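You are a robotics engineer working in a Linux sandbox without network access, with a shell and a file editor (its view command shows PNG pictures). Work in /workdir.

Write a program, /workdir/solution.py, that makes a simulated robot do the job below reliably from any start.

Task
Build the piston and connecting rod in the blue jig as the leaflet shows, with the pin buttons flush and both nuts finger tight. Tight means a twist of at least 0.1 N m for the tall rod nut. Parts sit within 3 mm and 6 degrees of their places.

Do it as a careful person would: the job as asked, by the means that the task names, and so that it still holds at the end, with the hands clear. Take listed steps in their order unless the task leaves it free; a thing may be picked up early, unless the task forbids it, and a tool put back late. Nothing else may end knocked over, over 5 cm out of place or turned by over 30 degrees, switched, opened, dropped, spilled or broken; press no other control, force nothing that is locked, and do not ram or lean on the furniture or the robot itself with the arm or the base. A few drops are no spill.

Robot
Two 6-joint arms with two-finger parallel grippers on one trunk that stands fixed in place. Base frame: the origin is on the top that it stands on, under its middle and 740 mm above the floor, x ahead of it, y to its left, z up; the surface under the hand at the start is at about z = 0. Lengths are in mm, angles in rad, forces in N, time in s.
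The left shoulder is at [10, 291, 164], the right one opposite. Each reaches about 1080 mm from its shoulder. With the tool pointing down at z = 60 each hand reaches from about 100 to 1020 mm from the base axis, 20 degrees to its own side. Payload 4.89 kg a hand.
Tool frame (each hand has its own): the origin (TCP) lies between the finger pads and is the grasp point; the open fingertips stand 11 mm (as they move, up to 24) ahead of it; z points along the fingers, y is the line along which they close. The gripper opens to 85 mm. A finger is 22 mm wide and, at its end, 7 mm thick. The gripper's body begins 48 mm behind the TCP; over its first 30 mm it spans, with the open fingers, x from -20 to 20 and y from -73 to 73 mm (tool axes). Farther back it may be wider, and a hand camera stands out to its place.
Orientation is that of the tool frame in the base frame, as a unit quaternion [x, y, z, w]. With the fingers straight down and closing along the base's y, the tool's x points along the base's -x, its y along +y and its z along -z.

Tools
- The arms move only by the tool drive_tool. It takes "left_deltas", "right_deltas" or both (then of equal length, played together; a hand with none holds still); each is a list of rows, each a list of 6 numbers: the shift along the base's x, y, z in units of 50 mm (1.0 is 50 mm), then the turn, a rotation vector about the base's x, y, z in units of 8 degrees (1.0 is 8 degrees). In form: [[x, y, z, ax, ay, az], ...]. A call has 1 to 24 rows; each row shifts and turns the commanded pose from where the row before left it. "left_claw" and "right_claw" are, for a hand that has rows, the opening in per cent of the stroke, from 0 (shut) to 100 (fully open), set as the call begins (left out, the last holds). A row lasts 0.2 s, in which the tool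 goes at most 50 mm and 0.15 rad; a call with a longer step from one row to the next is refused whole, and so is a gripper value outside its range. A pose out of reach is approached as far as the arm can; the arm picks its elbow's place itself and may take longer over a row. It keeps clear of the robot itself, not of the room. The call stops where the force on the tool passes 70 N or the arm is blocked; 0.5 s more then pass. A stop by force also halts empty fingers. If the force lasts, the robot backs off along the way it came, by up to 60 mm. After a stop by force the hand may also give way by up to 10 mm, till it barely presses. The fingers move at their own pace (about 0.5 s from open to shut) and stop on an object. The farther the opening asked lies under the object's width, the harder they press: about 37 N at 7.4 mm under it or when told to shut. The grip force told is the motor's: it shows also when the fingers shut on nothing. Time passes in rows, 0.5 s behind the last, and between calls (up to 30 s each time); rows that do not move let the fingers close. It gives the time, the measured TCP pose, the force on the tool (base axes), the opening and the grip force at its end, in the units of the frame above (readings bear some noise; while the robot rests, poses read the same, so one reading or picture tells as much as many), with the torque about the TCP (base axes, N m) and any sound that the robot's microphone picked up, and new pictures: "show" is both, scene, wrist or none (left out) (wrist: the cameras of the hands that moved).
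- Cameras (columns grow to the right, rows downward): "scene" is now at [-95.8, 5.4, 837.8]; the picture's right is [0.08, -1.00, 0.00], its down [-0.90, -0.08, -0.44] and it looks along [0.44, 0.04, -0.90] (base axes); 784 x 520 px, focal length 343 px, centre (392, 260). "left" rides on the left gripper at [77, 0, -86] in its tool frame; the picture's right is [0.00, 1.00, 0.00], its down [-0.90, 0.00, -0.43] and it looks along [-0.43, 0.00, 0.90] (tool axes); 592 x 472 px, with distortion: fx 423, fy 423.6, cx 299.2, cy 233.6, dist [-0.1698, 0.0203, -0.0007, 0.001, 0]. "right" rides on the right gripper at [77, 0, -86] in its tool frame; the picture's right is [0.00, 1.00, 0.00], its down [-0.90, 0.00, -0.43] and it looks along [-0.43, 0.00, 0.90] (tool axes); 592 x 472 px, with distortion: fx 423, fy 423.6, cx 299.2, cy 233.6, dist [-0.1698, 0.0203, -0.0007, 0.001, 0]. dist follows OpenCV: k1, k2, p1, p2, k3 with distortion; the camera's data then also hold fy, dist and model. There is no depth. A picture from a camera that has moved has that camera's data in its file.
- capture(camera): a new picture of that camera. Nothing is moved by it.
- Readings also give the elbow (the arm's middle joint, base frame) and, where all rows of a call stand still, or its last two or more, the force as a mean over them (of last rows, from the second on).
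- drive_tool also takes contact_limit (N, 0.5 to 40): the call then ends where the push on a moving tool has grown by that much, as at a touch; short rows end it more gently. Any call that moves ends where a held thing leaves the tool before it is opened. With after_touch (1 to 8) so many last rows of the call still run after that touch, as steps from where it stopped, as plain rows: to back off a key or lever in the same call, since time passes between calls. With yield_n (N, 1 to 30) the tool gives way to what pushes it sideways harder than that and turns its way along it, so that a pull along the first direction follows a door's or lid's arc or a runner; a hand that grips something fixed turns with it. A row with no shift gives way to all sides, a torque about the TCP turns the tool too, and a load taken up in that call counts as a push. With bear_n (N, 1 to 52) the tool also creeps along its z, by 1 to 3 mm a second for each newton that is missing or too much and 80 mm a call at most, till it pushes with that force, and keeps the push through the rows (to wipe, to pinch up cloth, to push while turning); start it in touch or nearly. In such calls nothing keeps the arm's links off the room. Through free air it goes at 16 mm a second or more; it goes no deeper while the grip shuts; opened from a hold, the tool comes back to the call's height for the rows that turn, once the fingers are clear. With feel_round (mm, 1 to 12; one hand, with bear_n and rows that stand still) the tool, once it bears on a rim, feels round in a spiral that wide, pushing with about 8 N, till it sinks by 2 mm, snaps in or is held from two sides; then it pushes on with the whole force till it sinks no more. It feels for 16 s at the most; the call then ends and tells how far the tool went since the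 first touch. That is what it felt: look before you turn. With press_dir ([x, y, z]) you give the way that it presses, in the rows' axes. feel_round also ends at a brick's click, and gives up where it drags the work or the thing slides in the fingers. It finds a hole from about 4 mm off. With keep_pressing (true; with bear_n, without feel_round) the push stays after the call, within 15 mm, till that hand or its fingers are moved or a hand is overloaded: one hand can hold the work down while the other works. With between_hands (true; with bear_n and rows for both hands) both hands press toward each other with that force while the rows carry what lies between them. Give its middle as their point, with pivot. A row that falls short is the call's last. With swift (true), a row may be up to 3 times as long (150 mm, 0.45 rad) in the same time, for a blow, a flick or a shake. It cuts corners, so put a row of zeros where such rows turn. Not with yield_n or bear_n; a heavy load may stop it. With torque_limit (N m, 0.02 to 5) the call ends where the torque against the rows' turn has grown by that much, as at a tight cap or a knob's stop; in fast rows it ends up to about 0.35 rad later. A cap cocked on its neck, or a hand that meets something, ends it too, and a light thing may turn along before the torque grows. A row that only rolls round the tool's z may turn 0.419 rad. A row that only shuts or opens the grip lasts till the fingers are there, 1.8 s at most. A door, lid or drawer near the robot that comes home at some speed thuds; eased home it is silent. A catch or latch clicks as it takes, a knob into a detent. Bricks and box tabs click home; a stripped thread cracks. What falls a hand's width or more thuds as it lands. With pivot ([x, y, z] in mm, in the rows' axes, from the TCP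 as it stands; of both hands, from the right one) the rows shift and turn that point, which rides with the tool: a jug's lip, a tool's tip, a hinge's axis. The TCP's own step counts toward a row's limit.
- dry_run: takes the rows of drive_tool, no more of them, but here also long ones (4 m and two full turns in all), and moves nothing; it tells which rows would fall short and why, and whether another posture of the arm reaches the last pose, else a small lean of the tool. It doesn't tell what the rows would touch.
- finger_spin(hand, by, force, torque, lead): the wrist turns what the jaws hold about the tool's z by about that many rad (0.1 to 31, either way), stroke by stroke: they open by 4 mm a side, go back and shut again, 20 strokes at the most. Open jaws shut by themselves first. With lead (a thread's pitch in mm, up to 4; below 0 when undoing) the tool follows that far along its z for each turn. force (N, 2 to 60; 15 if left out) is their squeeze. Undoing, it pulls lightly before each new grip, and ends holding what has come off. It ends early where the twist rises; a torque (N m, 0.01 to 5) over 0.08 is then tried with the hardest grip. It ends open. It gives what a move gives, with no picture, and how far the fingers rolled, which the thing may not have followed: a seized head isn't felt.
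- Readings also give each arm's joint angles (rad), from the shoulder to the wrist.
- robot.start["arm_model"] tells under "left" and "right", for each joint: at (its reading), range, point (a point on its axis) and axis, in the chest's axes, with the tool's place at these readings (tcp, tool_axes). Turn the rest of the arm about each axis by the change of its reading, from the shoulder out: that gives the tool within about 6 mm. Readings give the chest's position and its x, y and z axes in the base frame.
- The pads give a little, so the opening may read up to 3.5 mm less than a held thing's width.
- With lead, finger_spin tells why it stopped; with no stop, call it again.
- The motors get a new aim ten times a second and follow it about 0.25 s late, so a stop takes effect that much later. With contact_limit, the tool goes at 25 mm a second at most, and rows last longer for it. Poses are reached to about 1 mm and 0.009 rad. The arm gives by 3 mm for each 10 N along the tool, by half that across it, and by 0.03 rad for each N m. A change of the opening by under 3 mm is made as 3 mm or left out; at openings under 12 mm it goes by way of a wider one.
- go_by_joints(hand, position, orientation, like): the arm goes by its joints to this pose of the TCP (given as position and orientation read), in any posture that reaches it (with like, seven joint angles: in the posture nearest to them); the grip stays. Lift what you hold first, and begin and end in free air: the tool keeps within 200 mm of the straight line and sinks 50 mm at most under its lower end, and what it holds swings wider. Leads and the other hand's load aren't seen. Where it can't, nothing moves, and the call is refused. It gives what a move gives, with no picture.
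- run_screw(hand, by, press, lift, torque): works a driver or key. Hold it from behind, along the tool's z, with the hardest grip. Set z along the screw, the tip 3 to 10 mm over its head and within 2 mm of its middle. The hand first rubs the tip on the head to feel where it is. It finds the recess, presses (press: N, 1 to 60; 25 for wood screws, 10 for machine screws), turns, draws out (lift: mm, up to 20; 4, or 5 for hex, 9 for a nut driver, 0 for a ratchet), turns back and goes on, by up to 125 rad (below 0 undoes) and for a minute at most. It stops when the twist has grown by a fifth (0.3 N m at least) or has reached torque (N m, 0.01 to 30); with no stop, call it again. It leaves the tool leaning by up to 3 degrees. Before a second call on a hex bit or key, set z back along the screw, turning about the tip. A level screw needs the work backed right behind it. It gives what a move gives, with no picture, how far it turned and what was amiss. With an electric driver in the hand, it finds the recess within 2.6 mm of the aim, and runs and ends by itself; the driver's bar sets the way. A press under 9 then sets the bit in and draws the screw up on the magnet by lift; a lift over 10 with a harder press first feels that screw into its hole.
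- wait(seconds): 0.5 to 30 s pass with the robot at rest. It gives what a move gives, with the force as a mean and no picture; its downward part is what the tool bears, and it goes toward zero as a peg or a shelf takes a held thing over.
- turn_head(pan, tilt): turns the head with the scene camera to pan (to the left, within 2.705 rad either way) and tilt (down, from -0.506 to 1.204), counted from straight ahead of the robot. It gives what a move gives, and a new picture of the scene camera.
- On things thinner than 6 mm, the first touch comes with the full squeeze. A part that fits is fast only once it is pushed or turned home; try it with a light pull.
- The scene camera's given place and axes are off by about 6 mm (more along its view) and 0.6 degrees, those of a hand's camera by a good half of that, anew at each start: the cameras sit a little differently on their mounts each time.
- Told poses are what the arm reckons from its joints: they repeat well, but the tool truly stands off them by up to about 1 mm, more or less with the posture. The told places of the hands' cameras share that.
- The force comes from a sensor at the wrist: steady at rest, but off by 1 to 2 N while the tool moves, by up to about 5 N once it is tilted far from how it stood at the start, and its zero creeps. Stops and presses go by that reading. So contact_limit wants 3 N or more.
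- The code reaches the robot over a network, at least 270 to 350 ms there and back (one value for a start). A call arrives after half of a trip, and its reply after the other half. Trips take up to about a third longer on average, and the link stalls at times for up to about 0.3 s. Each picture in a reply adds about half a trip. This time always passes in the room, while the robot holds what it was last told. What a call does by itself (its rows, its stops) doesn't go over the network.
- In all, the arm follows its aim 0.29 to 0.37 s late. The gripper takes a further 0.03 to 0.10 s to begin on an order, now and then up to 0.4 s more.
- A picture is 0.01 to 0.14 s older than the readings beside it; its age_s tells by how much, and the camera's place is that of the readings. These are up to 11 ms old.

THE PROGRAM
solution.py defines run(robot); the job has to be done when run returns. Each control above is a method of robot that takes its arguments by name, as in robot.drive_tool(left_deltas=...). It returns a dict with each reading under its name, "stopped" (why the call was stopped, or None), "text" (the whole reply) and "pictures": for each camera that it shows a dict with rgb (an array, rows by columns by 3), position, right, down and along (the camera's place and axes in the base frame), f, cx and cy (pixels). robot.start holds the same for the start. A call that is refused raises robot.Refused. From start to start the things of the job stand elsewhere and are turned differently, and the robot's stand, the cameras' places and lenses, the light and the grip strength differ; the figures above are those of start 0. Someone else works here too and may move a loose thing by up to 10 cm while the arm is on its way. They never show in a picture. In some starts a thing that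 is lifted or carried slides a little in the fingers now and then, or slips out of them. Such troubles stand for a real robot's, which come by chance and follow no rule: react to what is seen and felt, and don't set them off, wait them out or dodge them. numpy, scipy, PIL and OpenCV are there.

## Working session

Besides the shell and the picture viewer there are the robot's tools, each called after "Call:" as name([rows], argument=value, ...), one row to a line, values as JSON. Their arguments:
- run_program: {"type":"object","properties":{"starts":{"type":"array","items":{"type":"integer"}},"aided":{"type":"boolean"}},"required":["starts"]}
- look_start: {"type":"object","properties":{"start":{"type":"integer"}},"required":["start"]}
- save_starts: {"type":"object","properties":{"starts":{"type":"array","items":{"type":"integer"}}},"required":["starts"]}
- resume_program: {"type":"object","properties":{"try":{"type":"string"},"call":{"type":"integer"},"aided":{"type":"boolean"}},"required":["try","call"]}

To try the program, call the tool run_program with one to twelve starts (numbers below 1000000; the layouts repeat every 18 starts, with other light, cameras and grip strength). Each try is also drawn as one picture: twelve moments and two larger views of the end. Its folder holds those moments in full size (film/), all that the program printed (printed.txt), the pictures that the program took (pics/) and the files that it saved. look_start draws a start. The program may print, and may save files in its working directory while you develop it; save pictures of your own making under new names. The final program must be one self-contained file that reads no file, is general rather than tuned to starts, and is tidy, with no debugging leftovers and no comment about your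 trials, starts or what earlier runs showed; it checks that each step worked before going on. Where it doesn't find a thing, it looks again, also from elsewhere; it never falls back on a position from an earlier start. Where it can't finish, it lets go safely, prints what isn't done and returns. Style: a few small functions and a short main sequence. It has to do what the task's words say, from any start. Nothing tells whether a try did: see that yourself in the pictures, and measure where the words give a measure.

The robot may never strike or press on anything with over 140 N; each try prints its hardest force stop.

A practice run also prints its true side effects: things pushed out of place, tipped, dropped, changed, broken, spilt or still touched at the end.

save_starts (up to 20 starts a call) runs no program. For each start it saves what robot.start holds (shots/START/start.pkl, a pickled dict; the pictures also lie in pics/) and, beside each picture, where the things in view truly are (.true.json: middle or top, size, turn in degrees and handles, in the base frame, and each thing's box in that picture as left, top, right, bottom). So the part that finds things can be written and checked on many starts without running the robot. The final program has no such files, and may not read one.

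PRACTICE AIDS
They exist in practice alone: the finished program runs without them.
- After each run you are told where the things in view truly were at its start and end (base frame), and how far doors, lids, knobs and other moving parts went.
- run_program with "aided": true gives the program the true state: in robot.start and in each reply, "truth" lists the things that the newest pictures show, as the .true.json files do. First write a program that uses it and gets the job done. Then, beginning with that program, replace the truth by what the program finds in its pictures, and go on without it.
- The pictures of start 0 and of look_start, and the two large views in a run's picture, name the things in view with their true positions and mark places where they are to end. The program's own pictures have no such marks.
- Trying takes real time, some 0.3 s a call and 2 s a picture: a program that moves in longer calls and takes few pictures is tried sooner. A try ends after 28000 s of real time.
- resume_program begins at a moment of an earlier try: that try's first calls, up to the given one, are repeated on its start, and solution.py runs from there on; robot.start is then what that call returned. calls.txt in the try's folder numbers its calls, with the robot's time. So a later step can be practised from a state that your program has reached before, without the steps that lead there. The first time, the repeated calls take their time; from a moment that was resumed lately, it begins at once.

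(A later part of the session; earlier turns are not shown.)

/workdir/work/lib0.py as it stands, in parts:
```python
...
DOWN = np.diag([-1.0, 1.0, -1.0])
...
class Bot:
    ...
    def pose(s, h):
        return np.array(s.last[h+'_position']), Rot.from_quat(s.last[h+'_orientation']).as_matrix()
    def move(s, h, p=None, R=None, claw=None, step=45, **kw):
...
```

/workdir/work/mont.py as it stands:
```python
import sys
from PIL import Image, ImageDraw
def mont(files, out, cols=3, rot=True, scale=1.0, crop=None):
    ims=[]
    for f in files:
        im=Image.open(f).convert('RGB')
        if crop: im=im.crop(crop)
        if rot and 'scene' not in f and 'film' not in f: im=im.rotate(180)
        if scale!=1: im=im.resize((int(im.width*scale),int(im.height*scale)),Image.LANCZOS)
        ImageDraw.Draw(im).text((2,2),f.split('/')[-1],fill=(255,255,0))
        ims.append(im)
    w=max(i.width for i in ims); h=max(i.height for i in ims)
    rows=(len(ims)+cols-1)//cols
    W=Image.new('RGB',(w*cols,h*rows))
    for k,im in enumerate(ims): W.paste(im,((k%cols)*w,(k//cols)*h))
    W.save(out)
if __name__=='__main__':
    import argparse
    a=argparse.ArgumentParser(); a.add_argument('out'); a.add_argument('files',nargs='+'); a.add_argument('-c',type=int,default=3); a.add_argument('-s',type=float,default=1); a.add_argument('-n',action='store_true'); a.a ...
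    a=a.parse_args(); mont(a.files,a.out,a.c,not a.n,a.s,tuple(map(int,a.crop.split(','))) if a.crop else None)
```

View /workdir/work/m.png

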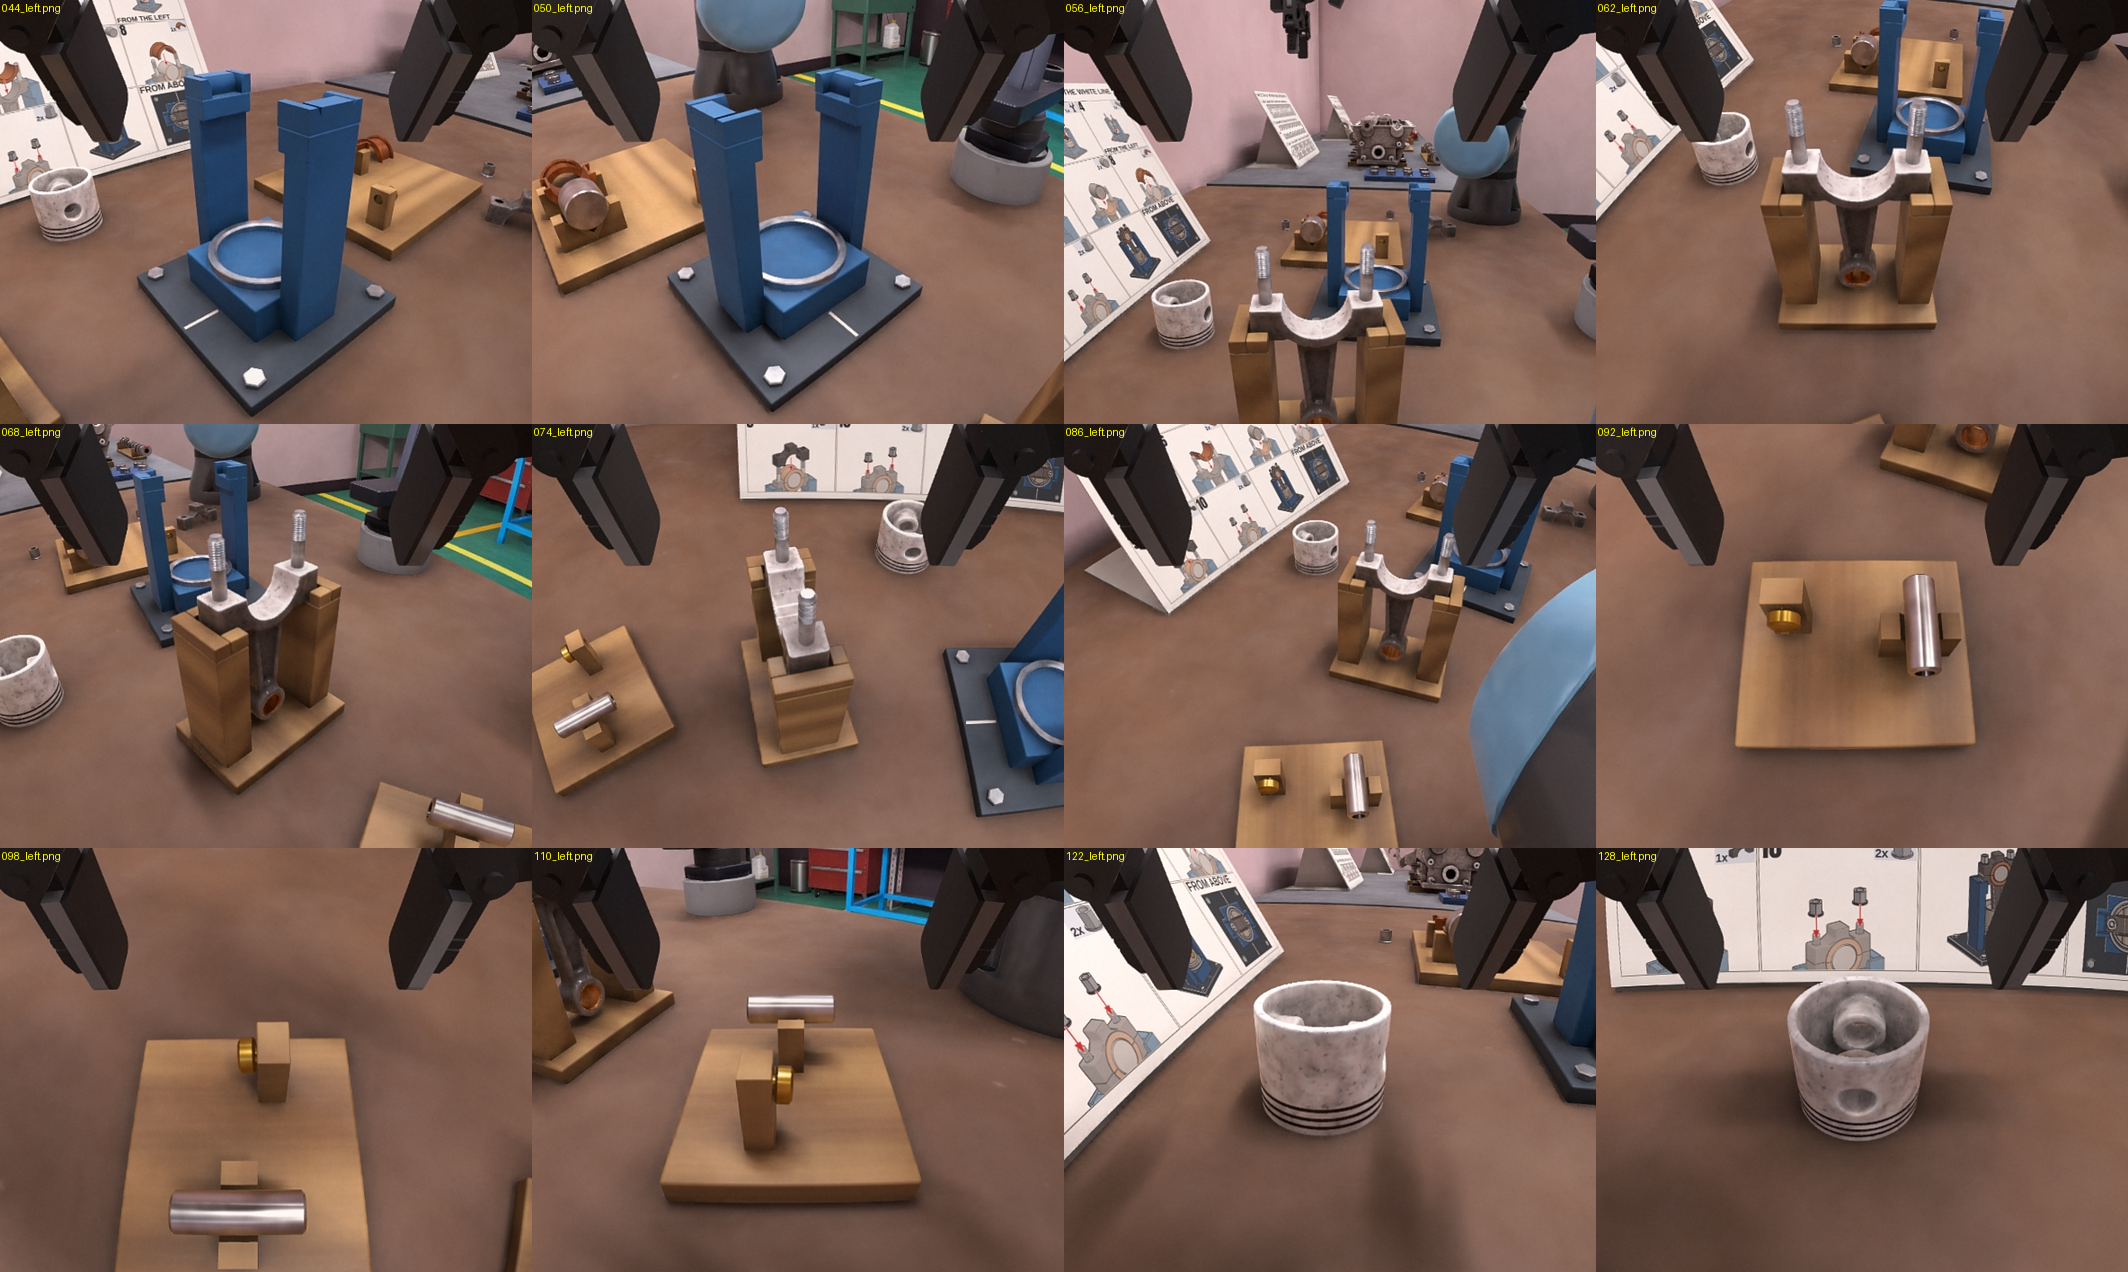

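View /workdir/work/m2.png

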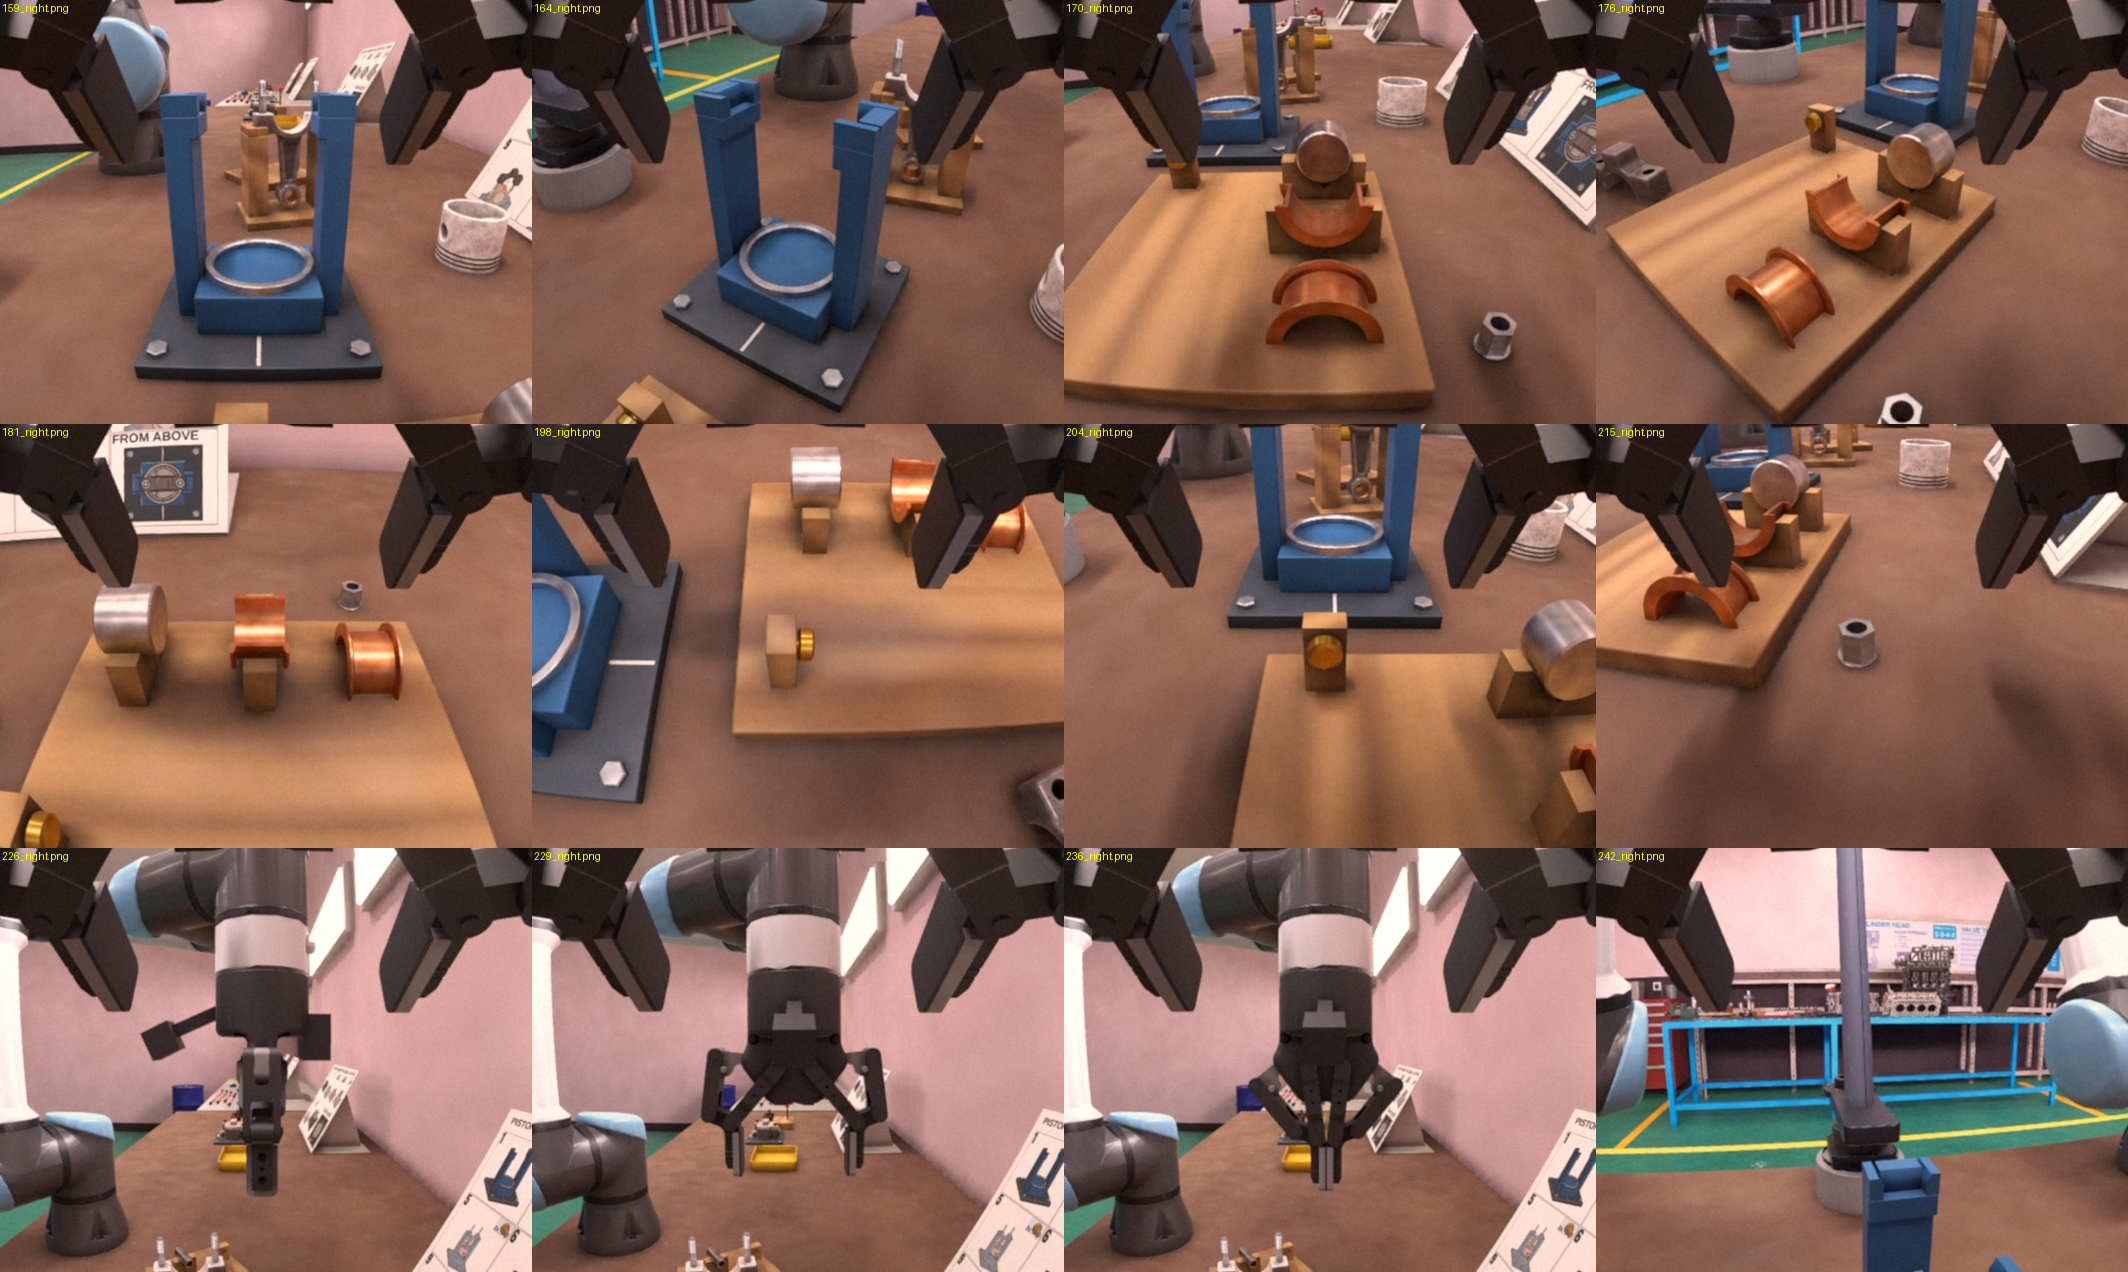

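```bash
cd /workdir
cat > work/geo.py <<'EOF'
import numpy as np, cv2, json, glob
from scipy.spatial.transform import Rotation as Rot
from scipy.spatial import Delaunay

def rot(axis, deg):
    return Rot.from_euler(axis, deg, degrees=True).as_matrix()

def frame(p=(0, 0, 0), R=None):
    T = np.eye(4); T[:3, 3] = p
    if R is not None: T[:3, :3] = R
    return T

def turn(axis, deg): return frame(R=rot(axis, deg))
def shift(x=0, y=0, z=0): return frame((x, y, z))
def apply(T, pts): return np.asarray(pts, float) @ T[:3, :3].T + T[:3, 3]
def twist(v): return frame(v[:3], Rot.from_rotvec(np.radians(v[3:6])).as_matrix())
def unit(v): return v / (np.linalg.norm(v, axis=-1, keepdims=True) + 1e-12)
inv = np.linalg.inv

class Shape:
    """edges: rows of (a, b, n1, n2); sharp flags; triangles"""
    def __init__(s, edges, sharp, tris):
        s.edges = np.asarray(edges, float).reshape(-1, 4, 3); s.sharp = np.asarray(sharp, bool); s.tris = np.asarray(tris, float).reshape(-1, 3, 3)
    def __add__(s, o):
        return Shape(np.r_[s.edges, o.edges], np.r_[s.sharp, o.sharp], np.r_[s.tris, o.tris])
    def at(s, T):
        e = s.edges @ T[:3, :3].T; e[:, :2] += T[:3, 3]
        return Shape(e, s.sharp, apply(T, s.tris))
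    def twice(s): return s + s.at(turn('z', 180))

def loft(rings, caps=True, crease=25):
    """rings: (k, n, 3) closed outlines, anticlockwise seen from the last one"""
    A = np.asarray(rings, float); B = np.roll(A, -1, 1)
    N = unit(np.cross(B[1:] - A[:-1], A[1:] - B[:-1]))
    axis = unit(np.cross(A - A.mean(1, keepdims=True), B - A).sum((0, 1)))
    end = np.broadcast_to(axis, (1,) + A.shape[1:])
    M = np.r_[-end, N, end]
    e = np.r_[np.stack([A, B, M[:-1], M[1:]], 2).reshape(-1, 4, 3), np.stack([A[:-1], A[1:], N, np.roll(N, 1, 1)], 2).reshape(-1, 4, 3)]
    tris = [np.stack([A[:-1], B[:-1], B[1:]], 2).reshape(-1, 3, 3), np.stack([A[:-1], B[1:], A[1:]], 2).reshape(-1, 3, 3)]
    if caps:
        for ring in (A[0], A[-1]):
            flat = (ring - ring[0]) @ np.linalg.svd(axis[None])[2][1:].T
            flat32 = flat.astype(np.float32)
            tris.append(ring[[t for t in Delaunay(flat, qhull_options='QJ').simplices if cv2.pointPolygonTest(flat32, tuple(flat[t].mean(0)), False) > 0]].reshape(-1,3,3))
    return Shape(e, (e[:, 2] * e[:, 3]).sum(1) < np.cos(np.radians(crease)), np.concatenate(tris))

def box(x0, x1, y0, y1, z0, z1):
    return loft([[(x0, y0, z), (x1, y0, z), (x1, y1, z), (x0, y1, z)] for z in (z0, z1)])

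def arc(r, a0=0, a1=360, n=24, c=(0, 0)):
    a = np.radians(np.linspace(a0, a1, n, endpoint=abs(a1 - a0) < 360))
    return [tuple(p) for p in np.c_[c[0] + r * np.cos(a), c[1] + r * np.sin(a)]]

def lathe(profile, n=32, caps=True):
    return loft([[(x, y, z) for x, y in arc(r, n=n)] for r, z in profile], caps)

def plate(outline, y0, y1):
    """outline in x-z, anticlockwise with x right and z up"""
    return loft([[(x, y, z) for x, z in outline] for y in (y1, y0)])

def line(points, normals):
    p = np.asarray(points, float); n = np.broadcast_to(np.asarray(normals, float), p.shape)
    return Shape(np.stack([p[:-1], p[1:], n[:-1], n[:-1]], 1), np.ones(len(p) - 1), [])

CAM = frame((77, 0, -86), np.array([[0, 1, 0], [-0.9019, 0, -0.432], [-0.432, 0, 0.9019]]).T)

class View:
    def __init__(s, d, name=''):
        s.name = name
        s.rgb = d['rgb']
        U, _, Vt = np.linalg.svd(np.array([d['right'], d['down'], d['along']], float).T)
        s.told = frame(d['position'], U @ Vt); s.T = s.told
        s.f = np.array([d['f'], d.get('fy', d['f'])]); s.c = np.array([d['cx'], d['cy']]) - 0.5
        s.dist = np.array(d.get('dist', np.zeros(5)), float)
        s.img = cv2.GaussianBlur(s.rgb.astype(np.float32), (0, 0), 0.7)
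    def project(s, P, T=None):
        T = s.T if T is None else T
        q = (P - T[:3, 3]) @ T[:3, :3]
        x = q[..., :2] / np.maximum(q[..., 2:], 1e-3)
        r2 = np.minimum((x * x).sum(-1, keepdims=True), 2.0)
        k1, k2, p1, p2, _ = s.dist
        pv = np.array([p2, p1])
        x = x * (1 + k1 * r2 + k2 * r2 * r2 + 2 * (x @ pv)[..., None]) + r2 * pv
        return x * s.f + s.c
    def ray(s, uv):
        K = np.array([[s.f[0], 0, s.c[0]], [0, s.f[1], s.c[1]], [0, 0, 1]])
        x = cv2.undistortPointsIter(np.asarray(uv, float).reshape(-1, 1, 2), K, s.dist, None, None, (3, 30, 1e-9))[:, 0]
        return unit(np.c_[x, np.ones(len(x))] @ s.T[:3, :3].T)
    def on_plane(s, uv, z):
        d = s.ray(uv); return s.T[:3, 3] + d * ((z - s.T[2, 3]) / d[:, 2:])
    def inside(s, uv, m=3):
        h, w = s.rgb.shape[:2]
        return (uv[..., 0] > m) & (uv[..., 0] < w - 1 - m) & (uv[..., 1] > m) & (uv[..., 1] < h - 1 - m)
    def sample(s, uv, img=None):
        m = uv.astype(np.float32)
        return cv2.remap(s.img if img is None else img, m[..., 0], m[..., 1], cv2.INTER_LINEAR, borderMode=cv2.BORDER_REPLICATE)

def hidden(eye, P, tris, slack=0.6):
    if not len(tris) or not len(P): return np.zeros(len(P), bool)
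    a, b, c = (tris - eye).astype(np.float32).transpose(1, 0, 2)
    d = (P - eye).astype(np.float32); d *= 1 - slack / np.linalg.norm(d, axis=1, keepdims=True)
    ab, bc, ca = np.cross(a, b), np.cross(b, c), np.cross(c, a)
    vol = (ab * c).sum(1); ok = abs(vol) > 1e-2
    u, v, w = (d @ (n[ok] / vol[ok, None]).T for n in (ab, bc, ca))
    return ((np.minimum(np.minimum(u, v), w) > 0) & (u + v + w > 1)).any(1)

def edge_samples(shape, view, others=None, gap=4.0):
    eye = view.T[:3, 3]
    a, b, n1, n2 = shape.edges.transpose(1, 0, 2)
    f1, f2 = ((eye - a) * n1).sum(1) > 0, ((eye - a) * n2).sum(1) > 0
    idx = np.flatnonzero(np.where(shape.sharp, f1 | f2, f1 != f2))
    L = np.minimum(np.linalg.norm(view.project(a[idx]) - view.project(b[idx]), axis=1), 600)
    cum = np.r_[0, np.cumsum(L)]
    at = np.arange(gap / 2, cum[-1], gap)
    k = np.searchsorted(cum, at) - 1
    t = (at - cum[k]) / L[k]; idx = idx[k]
    P = a[idx] + (b - a)[idx] * t[:, None]
    ok = view.inside(view.project(P)) & ((P - eye) @ view.T[:3, 2] > 20)
    idx, t, P = idx[ok], t[ok], P[ok]
    ok = ~hidden(eye, P, shape.tris if others is None else np.r_[shape.tris, others])
    return idx[ok], t[ok]

def points(shape, idx, t):
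    a, b = shape.edges[idx, 0], shape.edges[idx, 1]
    return a + (b - a) * t[:, None], unit(b - a)

def find_edges(view, P, D, reach):
    uv = view.project(P); tan = unit(view.project(P + 0.2 * D) - uv); nor = tan[:, ::-1] * [1, -1]
    s = np.arange(-reach - 1.5, reach + 1.51, 0.5)
    prof = sum(view.sample(uv[:, None] + nor[:, None] * s[:, None] + tan[:, None] * k) for k in (-1.5, 0, 1.5)) / 3
    g = np.linalg.norm(prof[:, 2:] - prof[:, :-2], axis=2); s = s[1:-1]
    peak = (g[:, 1:-1] >= g[:, :-2]) & (g[:, 1:-1] > g[:, 2:])
    score = peak * np.sqrt(g[:, 1:-1]) * np.exp(-0.5 * (s[1:-1] / (0.6 * reach)) ** 2)
    j = score.argmax(1) + 1; i = np.arange(len(j))
    lo, mid, hi = g[i, j - 1], g[i, j], g[i, j + 1]
    off = s[j] + 0.25 * (lo - hi) / np.minimum(lo + hi - 2 * mid, -1e-6)
    w = np.clip((mid - 2) / 8, 0, 1) * (score.max(1) > 0)
    return uv + nor * np.clip(off, -reach - 1, reach + 1)[:, None], nor, w

def load(png):
    d = json.load(open(png.replace('.png', '.json'))); d['rgb'] = cv2.imread(png)[..., ::-1].copy()
    v = View(d, png.split('/')[-1][:-4]); v.hand = v.name.split('_')[1]
    return v

def overlay(view, shape, others=None, scale=3, crop=None, pad=12, size=None):
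    idx, t = edge_samples(shape, view, others, 1.5)
    uv = view.project(points(shape, idx, t)[0])
    h, w = view.rgb.shape[:2]
    if crop is None:
        crop = np.r_[np.maximum(uv.min(0) - pad, 0), np.minimum(uv.max(0) + pad, (w, h))].astype(int) if len(uv) else (0, 0, w, h)
    x0, y0, x1, y1 = crop
    if size: scale = size / max(x1 - x0, y1 - y0)
    im = cv2.resize(view.rgb[y0:y1, x0:x1], None, fx=scale, fy=scale, interpolation=cv2.INTER_CUBIC)
    for p in (uv - (x0, y0) + 0.5) * scale - 0.5:
        cv2.circle(im, (int(round(p[0])), int(round(p[1]))), 0, (0, 255, 0), -1)
    im = im[::-1, ::-1].copy() if view.hand != 'scene' else im
    cv2.putText(im, view.name, (2, 12), 0, 0.4, (255, 255, 0))
    return im

def sheet(ims, out, cols=3):
    h = max(i.shape[0] for i in ims); w = max(i.shape[1] for i in ims)
    W = np.zeros((h * ((len(ims) + cols - 1) // cols), w * cols, 3), np.uint8)
    for k, i in enumerate(ims): W[k // cols * h:k // cols * h + i.shape[0], k % cols * w:k % cols * w + i.shape[1]] = i
    cv2.imwrite(out, W[..., ::-1])

def ortho(view, origin, ex, ey, x0, x1, y0, y1, px=10, grid=5):
    """picture resampled on a plane, with a mm grid"""
    X, Y = np.meshgrid(np.arange(x0, x1, 1 / px), np.arange(y1, y0, -1 / px))
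    P = np.array(origin, float) + X[..., None] * np.array(ex, float) + Y[..., None] * np.array(ey, float)
    m = view.project(P).astype(np.float32)
    im = cv2.remap(view.rgb, m[..., 0], m[..., 1], cv2.INTER_CUBIC)
    for x in range(int(np.ceil(x0 / grid) * grid), int(x1), grid):
        im[::6, int(round((x - x0) * px))] = (0, 255, 0)
        if x % (2*grid) == 0: cv2.putText(im, str(x), (int((x - x0) * px) + 1, im.shape[0] - 3), 0, 0.4, (255, 255, 0))
    for y in range(int(np.floor(y0 / grid) * grid) + grid, int(y1) + 1, grid):
        im[int(round((y1 - y) * px)), ::6] = (0, 255, 0)
        if y % (2*grid) == 0: cv2.putText(im, str(y), (1, int((y1 - y) * px) + 11), 0, 0.4, (255, 255, 0))
    return im
EOF
cd work; python3 - <<'EOF'
from geo import *
V={f.split('/')[-1][:3]:load(f) for f in sorted(glob.glob('../runs/003_start0/pics/*.png')) if 'scene' not in f}
ims=[ortho(V['008'],(272,-20,10),(0,-1,0),(1,0,0),-75,75,-75,75,5,10), ortho(V['159'],(272,-20-15,0),(1,0,0),(0,0,1),-75,75,-5,145,5,10),ortho(V['020'],(272,-20,125),(0,-1,0),(1,0,0),-75,75,-75,75,5,10)]
sheet(ims,'m.png')
EOF
```

```text
(no output)
```

View /workdir/work/m.png

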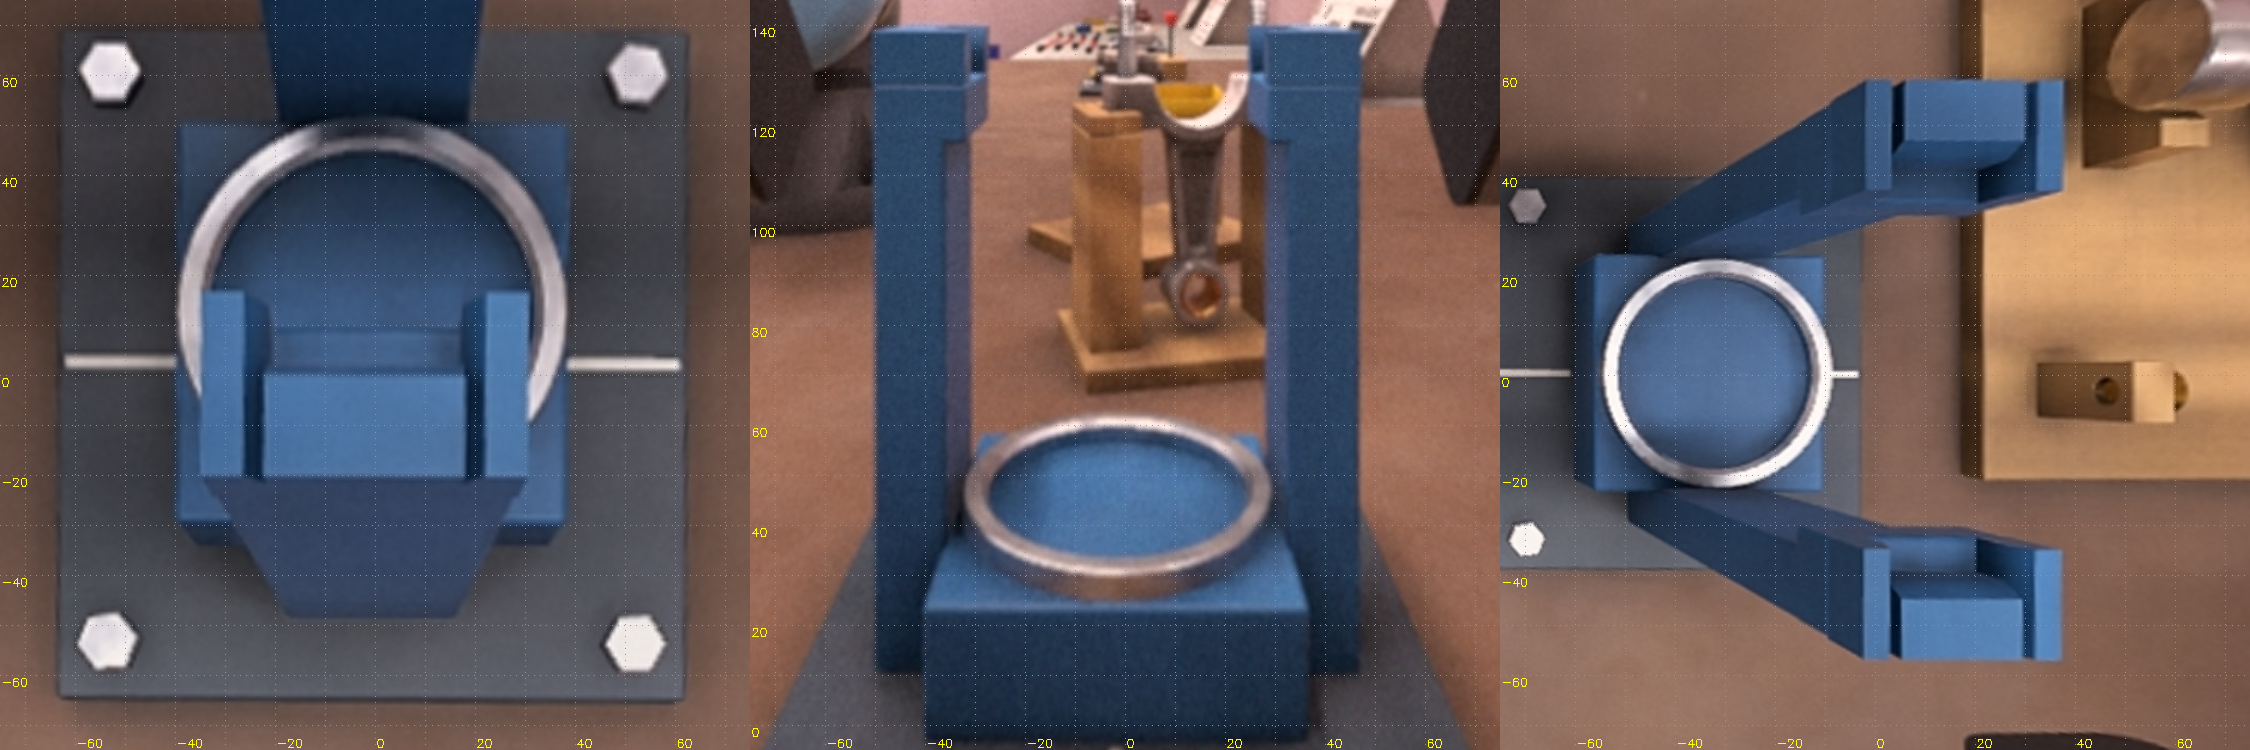

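```bash
cd /workdir/work; cat > offline.py <<'EOF'
from geo import *
import pickle
def views(run='003_start0'):
    return {f.split('/')[-1][:3]:load(f) for f in sorted(glob.glob(f'../runs/{run}/pics/*.png')) if 'scene' not in f}
def setcal(V, cal):
    for v in V: v.T = v.told @ twist(cal[v.hand])
def fitdims(make, dims, free, V, cal=None, freecal=False, reaches=(8,6,4,3,2,2), pervw=0.0, others=None, verbose=True, prior=3.0):
    """make(dims)->world shape. pervw: sigma (mm) of a per-view shift"""
    dims = dict(dims); d0=dict(dims); hands = sorted({v.hand for v in V})
    cal = {h: np.array(c, float) for h, c in (cal or {'left': np.zeros(6), 'right': np.zeros(6)}).items()}
    sh = np.zeros((len(V), 3))
    n1 = len(free); n2 = n1 + (6*len(hands) if freecal else 0); n3 = n2 + (3*len(V) if pervw else 0)
    def camT(i, v, dc=np.zeros(6), ds=np.zeros(3)): return frame(sh[i]+ds) @ v.told @ twist(cal[v.hand]+dc)
    for reach in reaches:
        S = make(dims); dS = [make({**dims, k: dims[k]+1e-2}) for k in free]
        J=[]; r=[]; W=[]; stats=[]
        for i, v in enumerate(V):
            v.T = camT(i, v)
            idx, t = edge_samples(S, v, others(v) if others else None, 3)
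            if len(idx) < 5: continue
            P, D = points(S, idx, t); uv, nor, w = find_edges(v, P, D, reach)
            u0 = v.project(P); res = ((uv-u0)*nor).sum(1); j = np.zeros((len(res), n3))
            for k, s in enumerate(dS): j[:, k] = ((v.project(points(s, idx, t)[0])-u0)*nor).sum(1)/1e-2
            if freecal:
                for k in range(6): j[:, n1+6*hands.index(v.hand)+k] = ((v.project(P, camT(i, v, np.eye(6)[k]*1e-2))-u0)*nor).sum(1)/1e-2
            if pervw:
                for k in range(3): j[:, n2+3*i+k] = ((v.project(P, camT(i, v, ds=np.eye(3)[k]*1e-2))-u0)*nor).sum(1)/1e-2
            J.append(j); r.append(res); W.append(w); stats.append((v.name, len(res), np.median(abs(res[w>.5])) if (w>.5).any() else 9))
        J=np.concatenate(J); r=np.concatenate(r); W=np.concatenate(W)
        x0 = np.r_[[dims[k]-d0[k] for k in free], np.concatenate([cal[h] for h in hands]) if freecal else [], sh.ravel() if pervw else []]
        sig = np.r_[[prior]*n1, [3,3,3,.4,.4,.4]*len(hands) if freecal else [], [pervw]*(n3-n2)]
        x = np.zeros(n3)
        for it in range(6):
            e = r - J@x; w = W/(1+(e/(0.25*reach))**2)**2 * 0.3
            x = np.linalg.solve(J.T@(J*w[:,None])+np.diag(1/sig**2), J.T@(w*r)-x0/sig**2)
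        for k, key in enumerate(free): dims[key] += x[k]
        if freecal:
            for k, h in enumerate(hands): cal[h] += x[n1+6*k:n1+6*k+6]
        if pervw: sh += x[n2:].reshape(-1,3)
    for i, v in enumerate(V): v.T = camT(i, v)
    if verbose:
        print({k: round(float(dims[k]),2) for k in free})
        if freecal: print({h: np.round(c,2).tolist() for h, c in cal.items()})
        print(' '.join(f'{n[:3]}:{m:.2f}' for n,c,m in stats))
        if pervw and verbose>1: print(np.round(sh,2).tolist())
    return dims, cal
def pose(d): return frame((d['X'], d['Y'], d.get('Z',0)), rot('z', d['A']))
EOF
cat > m_jig.py <<'EOF'
from offline import *
def jig(d):
    g=type('o',(),d)
    base = box(-g.px,g.px,-g.py,g.py,0,g.ph)+box(-g.bx,g.bx,-g.bx,g.bx,g.ph,g.bz)+lathe([(g.ro,g.bz),(g.ro,g.rz),(g.ri,g.rz),(g.ri2,g.bz)],48,False)
    half = plate([(g.t0,g.ph),(g.t1,g.ph),(g.t1,g.sz),(g.h0,g.sz),(g.h0,g.hz),(g.t0,g.hz)],-g.ty,g.ty)
    half += plate([(g.w0,g.sz),(g.t1,g.sz),(g.t1,g.tz),(g.w1,g.tz),(g.w0,g.cz)],-g.c0,g.c0)
    cheek = plate([(g.c0,g.sz),(g.ty,g.sz),(g.ty,g.tz),(g.c1,g.tz),(g.c0,g.cz)],g.h0,g.t1).at(turn('z',-90))
    cheek2 = plate([(g.c0,g.sz),(g.ty,g.sz),(g.ty,g.tz),(g.c1,g.tz),(g.c0,g.cz)],-g.t1,-g.h0).at(turn('z',90))
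    half += cheek+cheek2
    for s in (-1,1):
        half += lathe([(g.br,g.ph),(g.br,g.bh)],6).at(shift(g.boltx,s*g.bolty)@turn('z',g.ba))
        half += line([(s*g.lw,g.bx,g.ph),(s*g.lw,g.py-1,g.ph)],(0,0,1))
    return base+half.twice()
D=dict(X=274,Y=-18.5,A=0,Z=0,px=66,py=62,ph=10,bx=34,bz=33,ro=33,rz=38,ri=30,ri2=28.5,t0=34,t1=48,sz=127,h0=29,hz=117,ty=17,w0=37.5,w1=39.5,tz=139,cz=134,c0=10.4,c1=12.4,br=6,bh=13,boltx=56,bolty=52,ba=0,lw=1.2)
if __name__=='__main__':
    A=views(); V=[A[k] for k in '008 014 020 026 032 038 044 050 136 142 147 153 159 164'.split()]
    mk=lambda d: jig(d).at(pose(d))
    d,cal=fitdims(mk,D,['X','Y','A'],V,freecal=True,reaches=(14,12,10,8,6))
    d,cal=fitdims(mk,d,[k for k in D if k not in('Z','ba')],V,cal,freecal=True,reaches=(8,6,5,4,3,3,2,2),pervw=.3,verbose=2)
    pickle.dump((d,cal),open('jig.pkl','wb'))
    sheet([overlay(A[k],mk(d),size=700) for k in '020 044 164'.split()],'m.png')
EOF
time python3 m_jig.py
```

```text
{'X': 271.79, 'Y': -20.35, 'A': -0.19}
{'left': [0.26, 1.73, 1.88, 0.91, -0.22, -0.22], 'right': [-0.18, -3.75, -3.73, -0.78, -0.33, 0.25]}
008:1.02 014:1.09 020:1.47 026:1.26 032:1.19 038:1.45 044:1.33 050:1.31 136:1.54 142:1.23 147:1.30 153:1.84 159:1.32 164:1.40
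{'X': 271.62, 'Y': -20.07, 'A': -0.17, 'px': 66.06, 'py': 62.15, 'ph': 9.48, 'bx': 35.29, 'bz': 35.82, 'ro': 34.11, 'rz': 41.65, 'ri': 30.24, 'ri2': 30.89, 't0': 36.17, 't1': 50.48, 'sz': 131.2, 'h0': 31.36, 'hz': 120.32, 'ty': 17.12, 'w0': 37.9, 'w1': 39.93, 'tz': 143.11, 'cz': 138.42, 'c0': 10.6, 'c1': 12.61, 'br': 5.86, 'bh': 13.46, 'boltx': 55.73, 'bolty': 51.66, 'lw': 1.19}
{'left': [-1.35, -2.53, 1.97, 0.11, 0.09, -0.07], 'right': [-2.28, 2.34, -8.72, 0.12, 0.12, -0.04]}
008:0.32 014:0.29 020:0.33 026:0.31 032:0.31 038:0.42 044:0.36 050:0.34 136:0.42 142:0.37 147:0.40 153:0.39 159:0.68 164:0.40
[[0.13, 0.31, -0.08], [-0.22, 0.47, -0.04], [-0.24, 0.4, -0.05], [-0.21, 0.69, -0.16], [0.01, 0.61, 0.13], [0.24, 0.71, 0.06], [0.32, 0.49, 0.01], [-0.28, 0.26, 0.02], [0.61, -0.7, 0.19], [-0.17, -0.71, -0.23], [-0.3, -0.5, -0.34], [0.75, -0.96, 0.31], [-0.02, -0.38, -0.01], [-0.61, -0.7, -0.33]]
real	0m10.320s
user	0m15.967s
sys	0m1.438s
```

View /workdir/work/m.png

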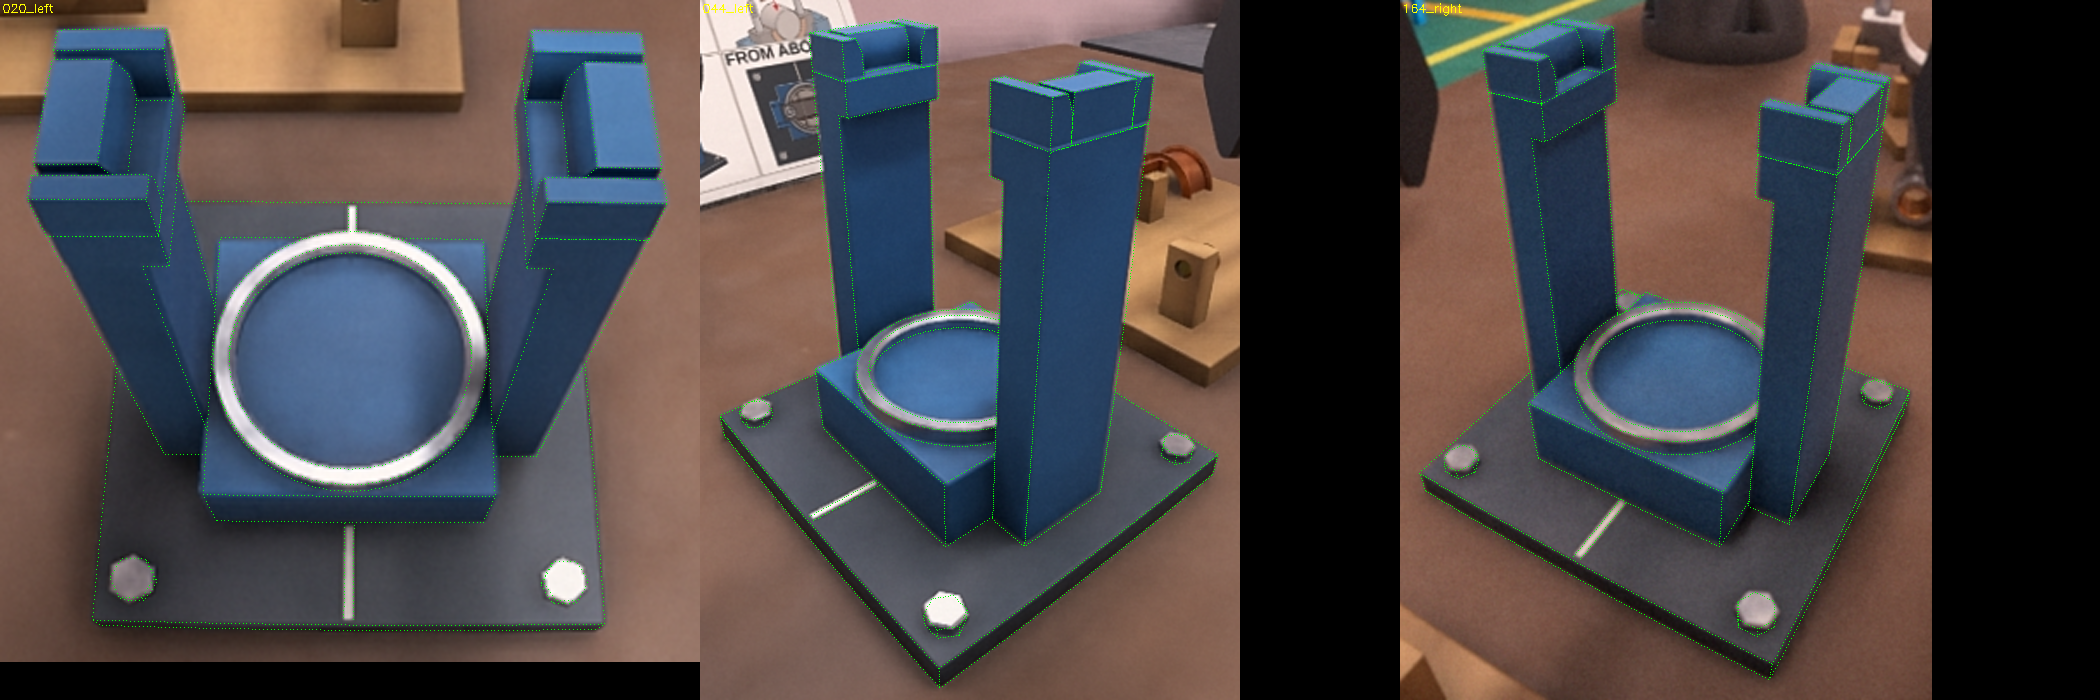

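```bash
cd /workdir/work; python3 - <<'EOF'
from offline import *
A=views(); d,cal=pickle.load(open('jig.pkl','rb')); setcal(A.values(),cal)
ims=[ortho(A['226'],(380,100,250),(1,0,0),(0,0,1),-110,80,-35,175,3.6,10),ortho(A['229'],(380,100,250),(1,0,0),(0,0,1),-90,90,-35,175,3.6,10),ortho(A['236'],(380,100,250),(1,0,0),(0,0,1),-90,90,-35,175,3.6,10)]
def vt(v):
    v.T=CAM@twist(cal[v.hand]); return v
def tip(w): return 11+np.sqrt(57.5**2-(w/2-5.5)**2)-44
def fing(w):
    f=box(-11,11,w/2,w/2+7.5,tip(w)-37.5,tip(w)); return f.twice()
ims2=[overlay(vt(A['092']),fing(85.1),crop=(0,290,200,472),scale=3.4),overlay(vt(A['233']),fing(16.5),crop=(200,280,400,472),scale=3.4),overlay(vt(A['204']),fing(85.1),crop=(0,270,200,472),scale=3.4)]
sheet(ims+ims2,'m.png')
EOF
```

```text
(no output)
```

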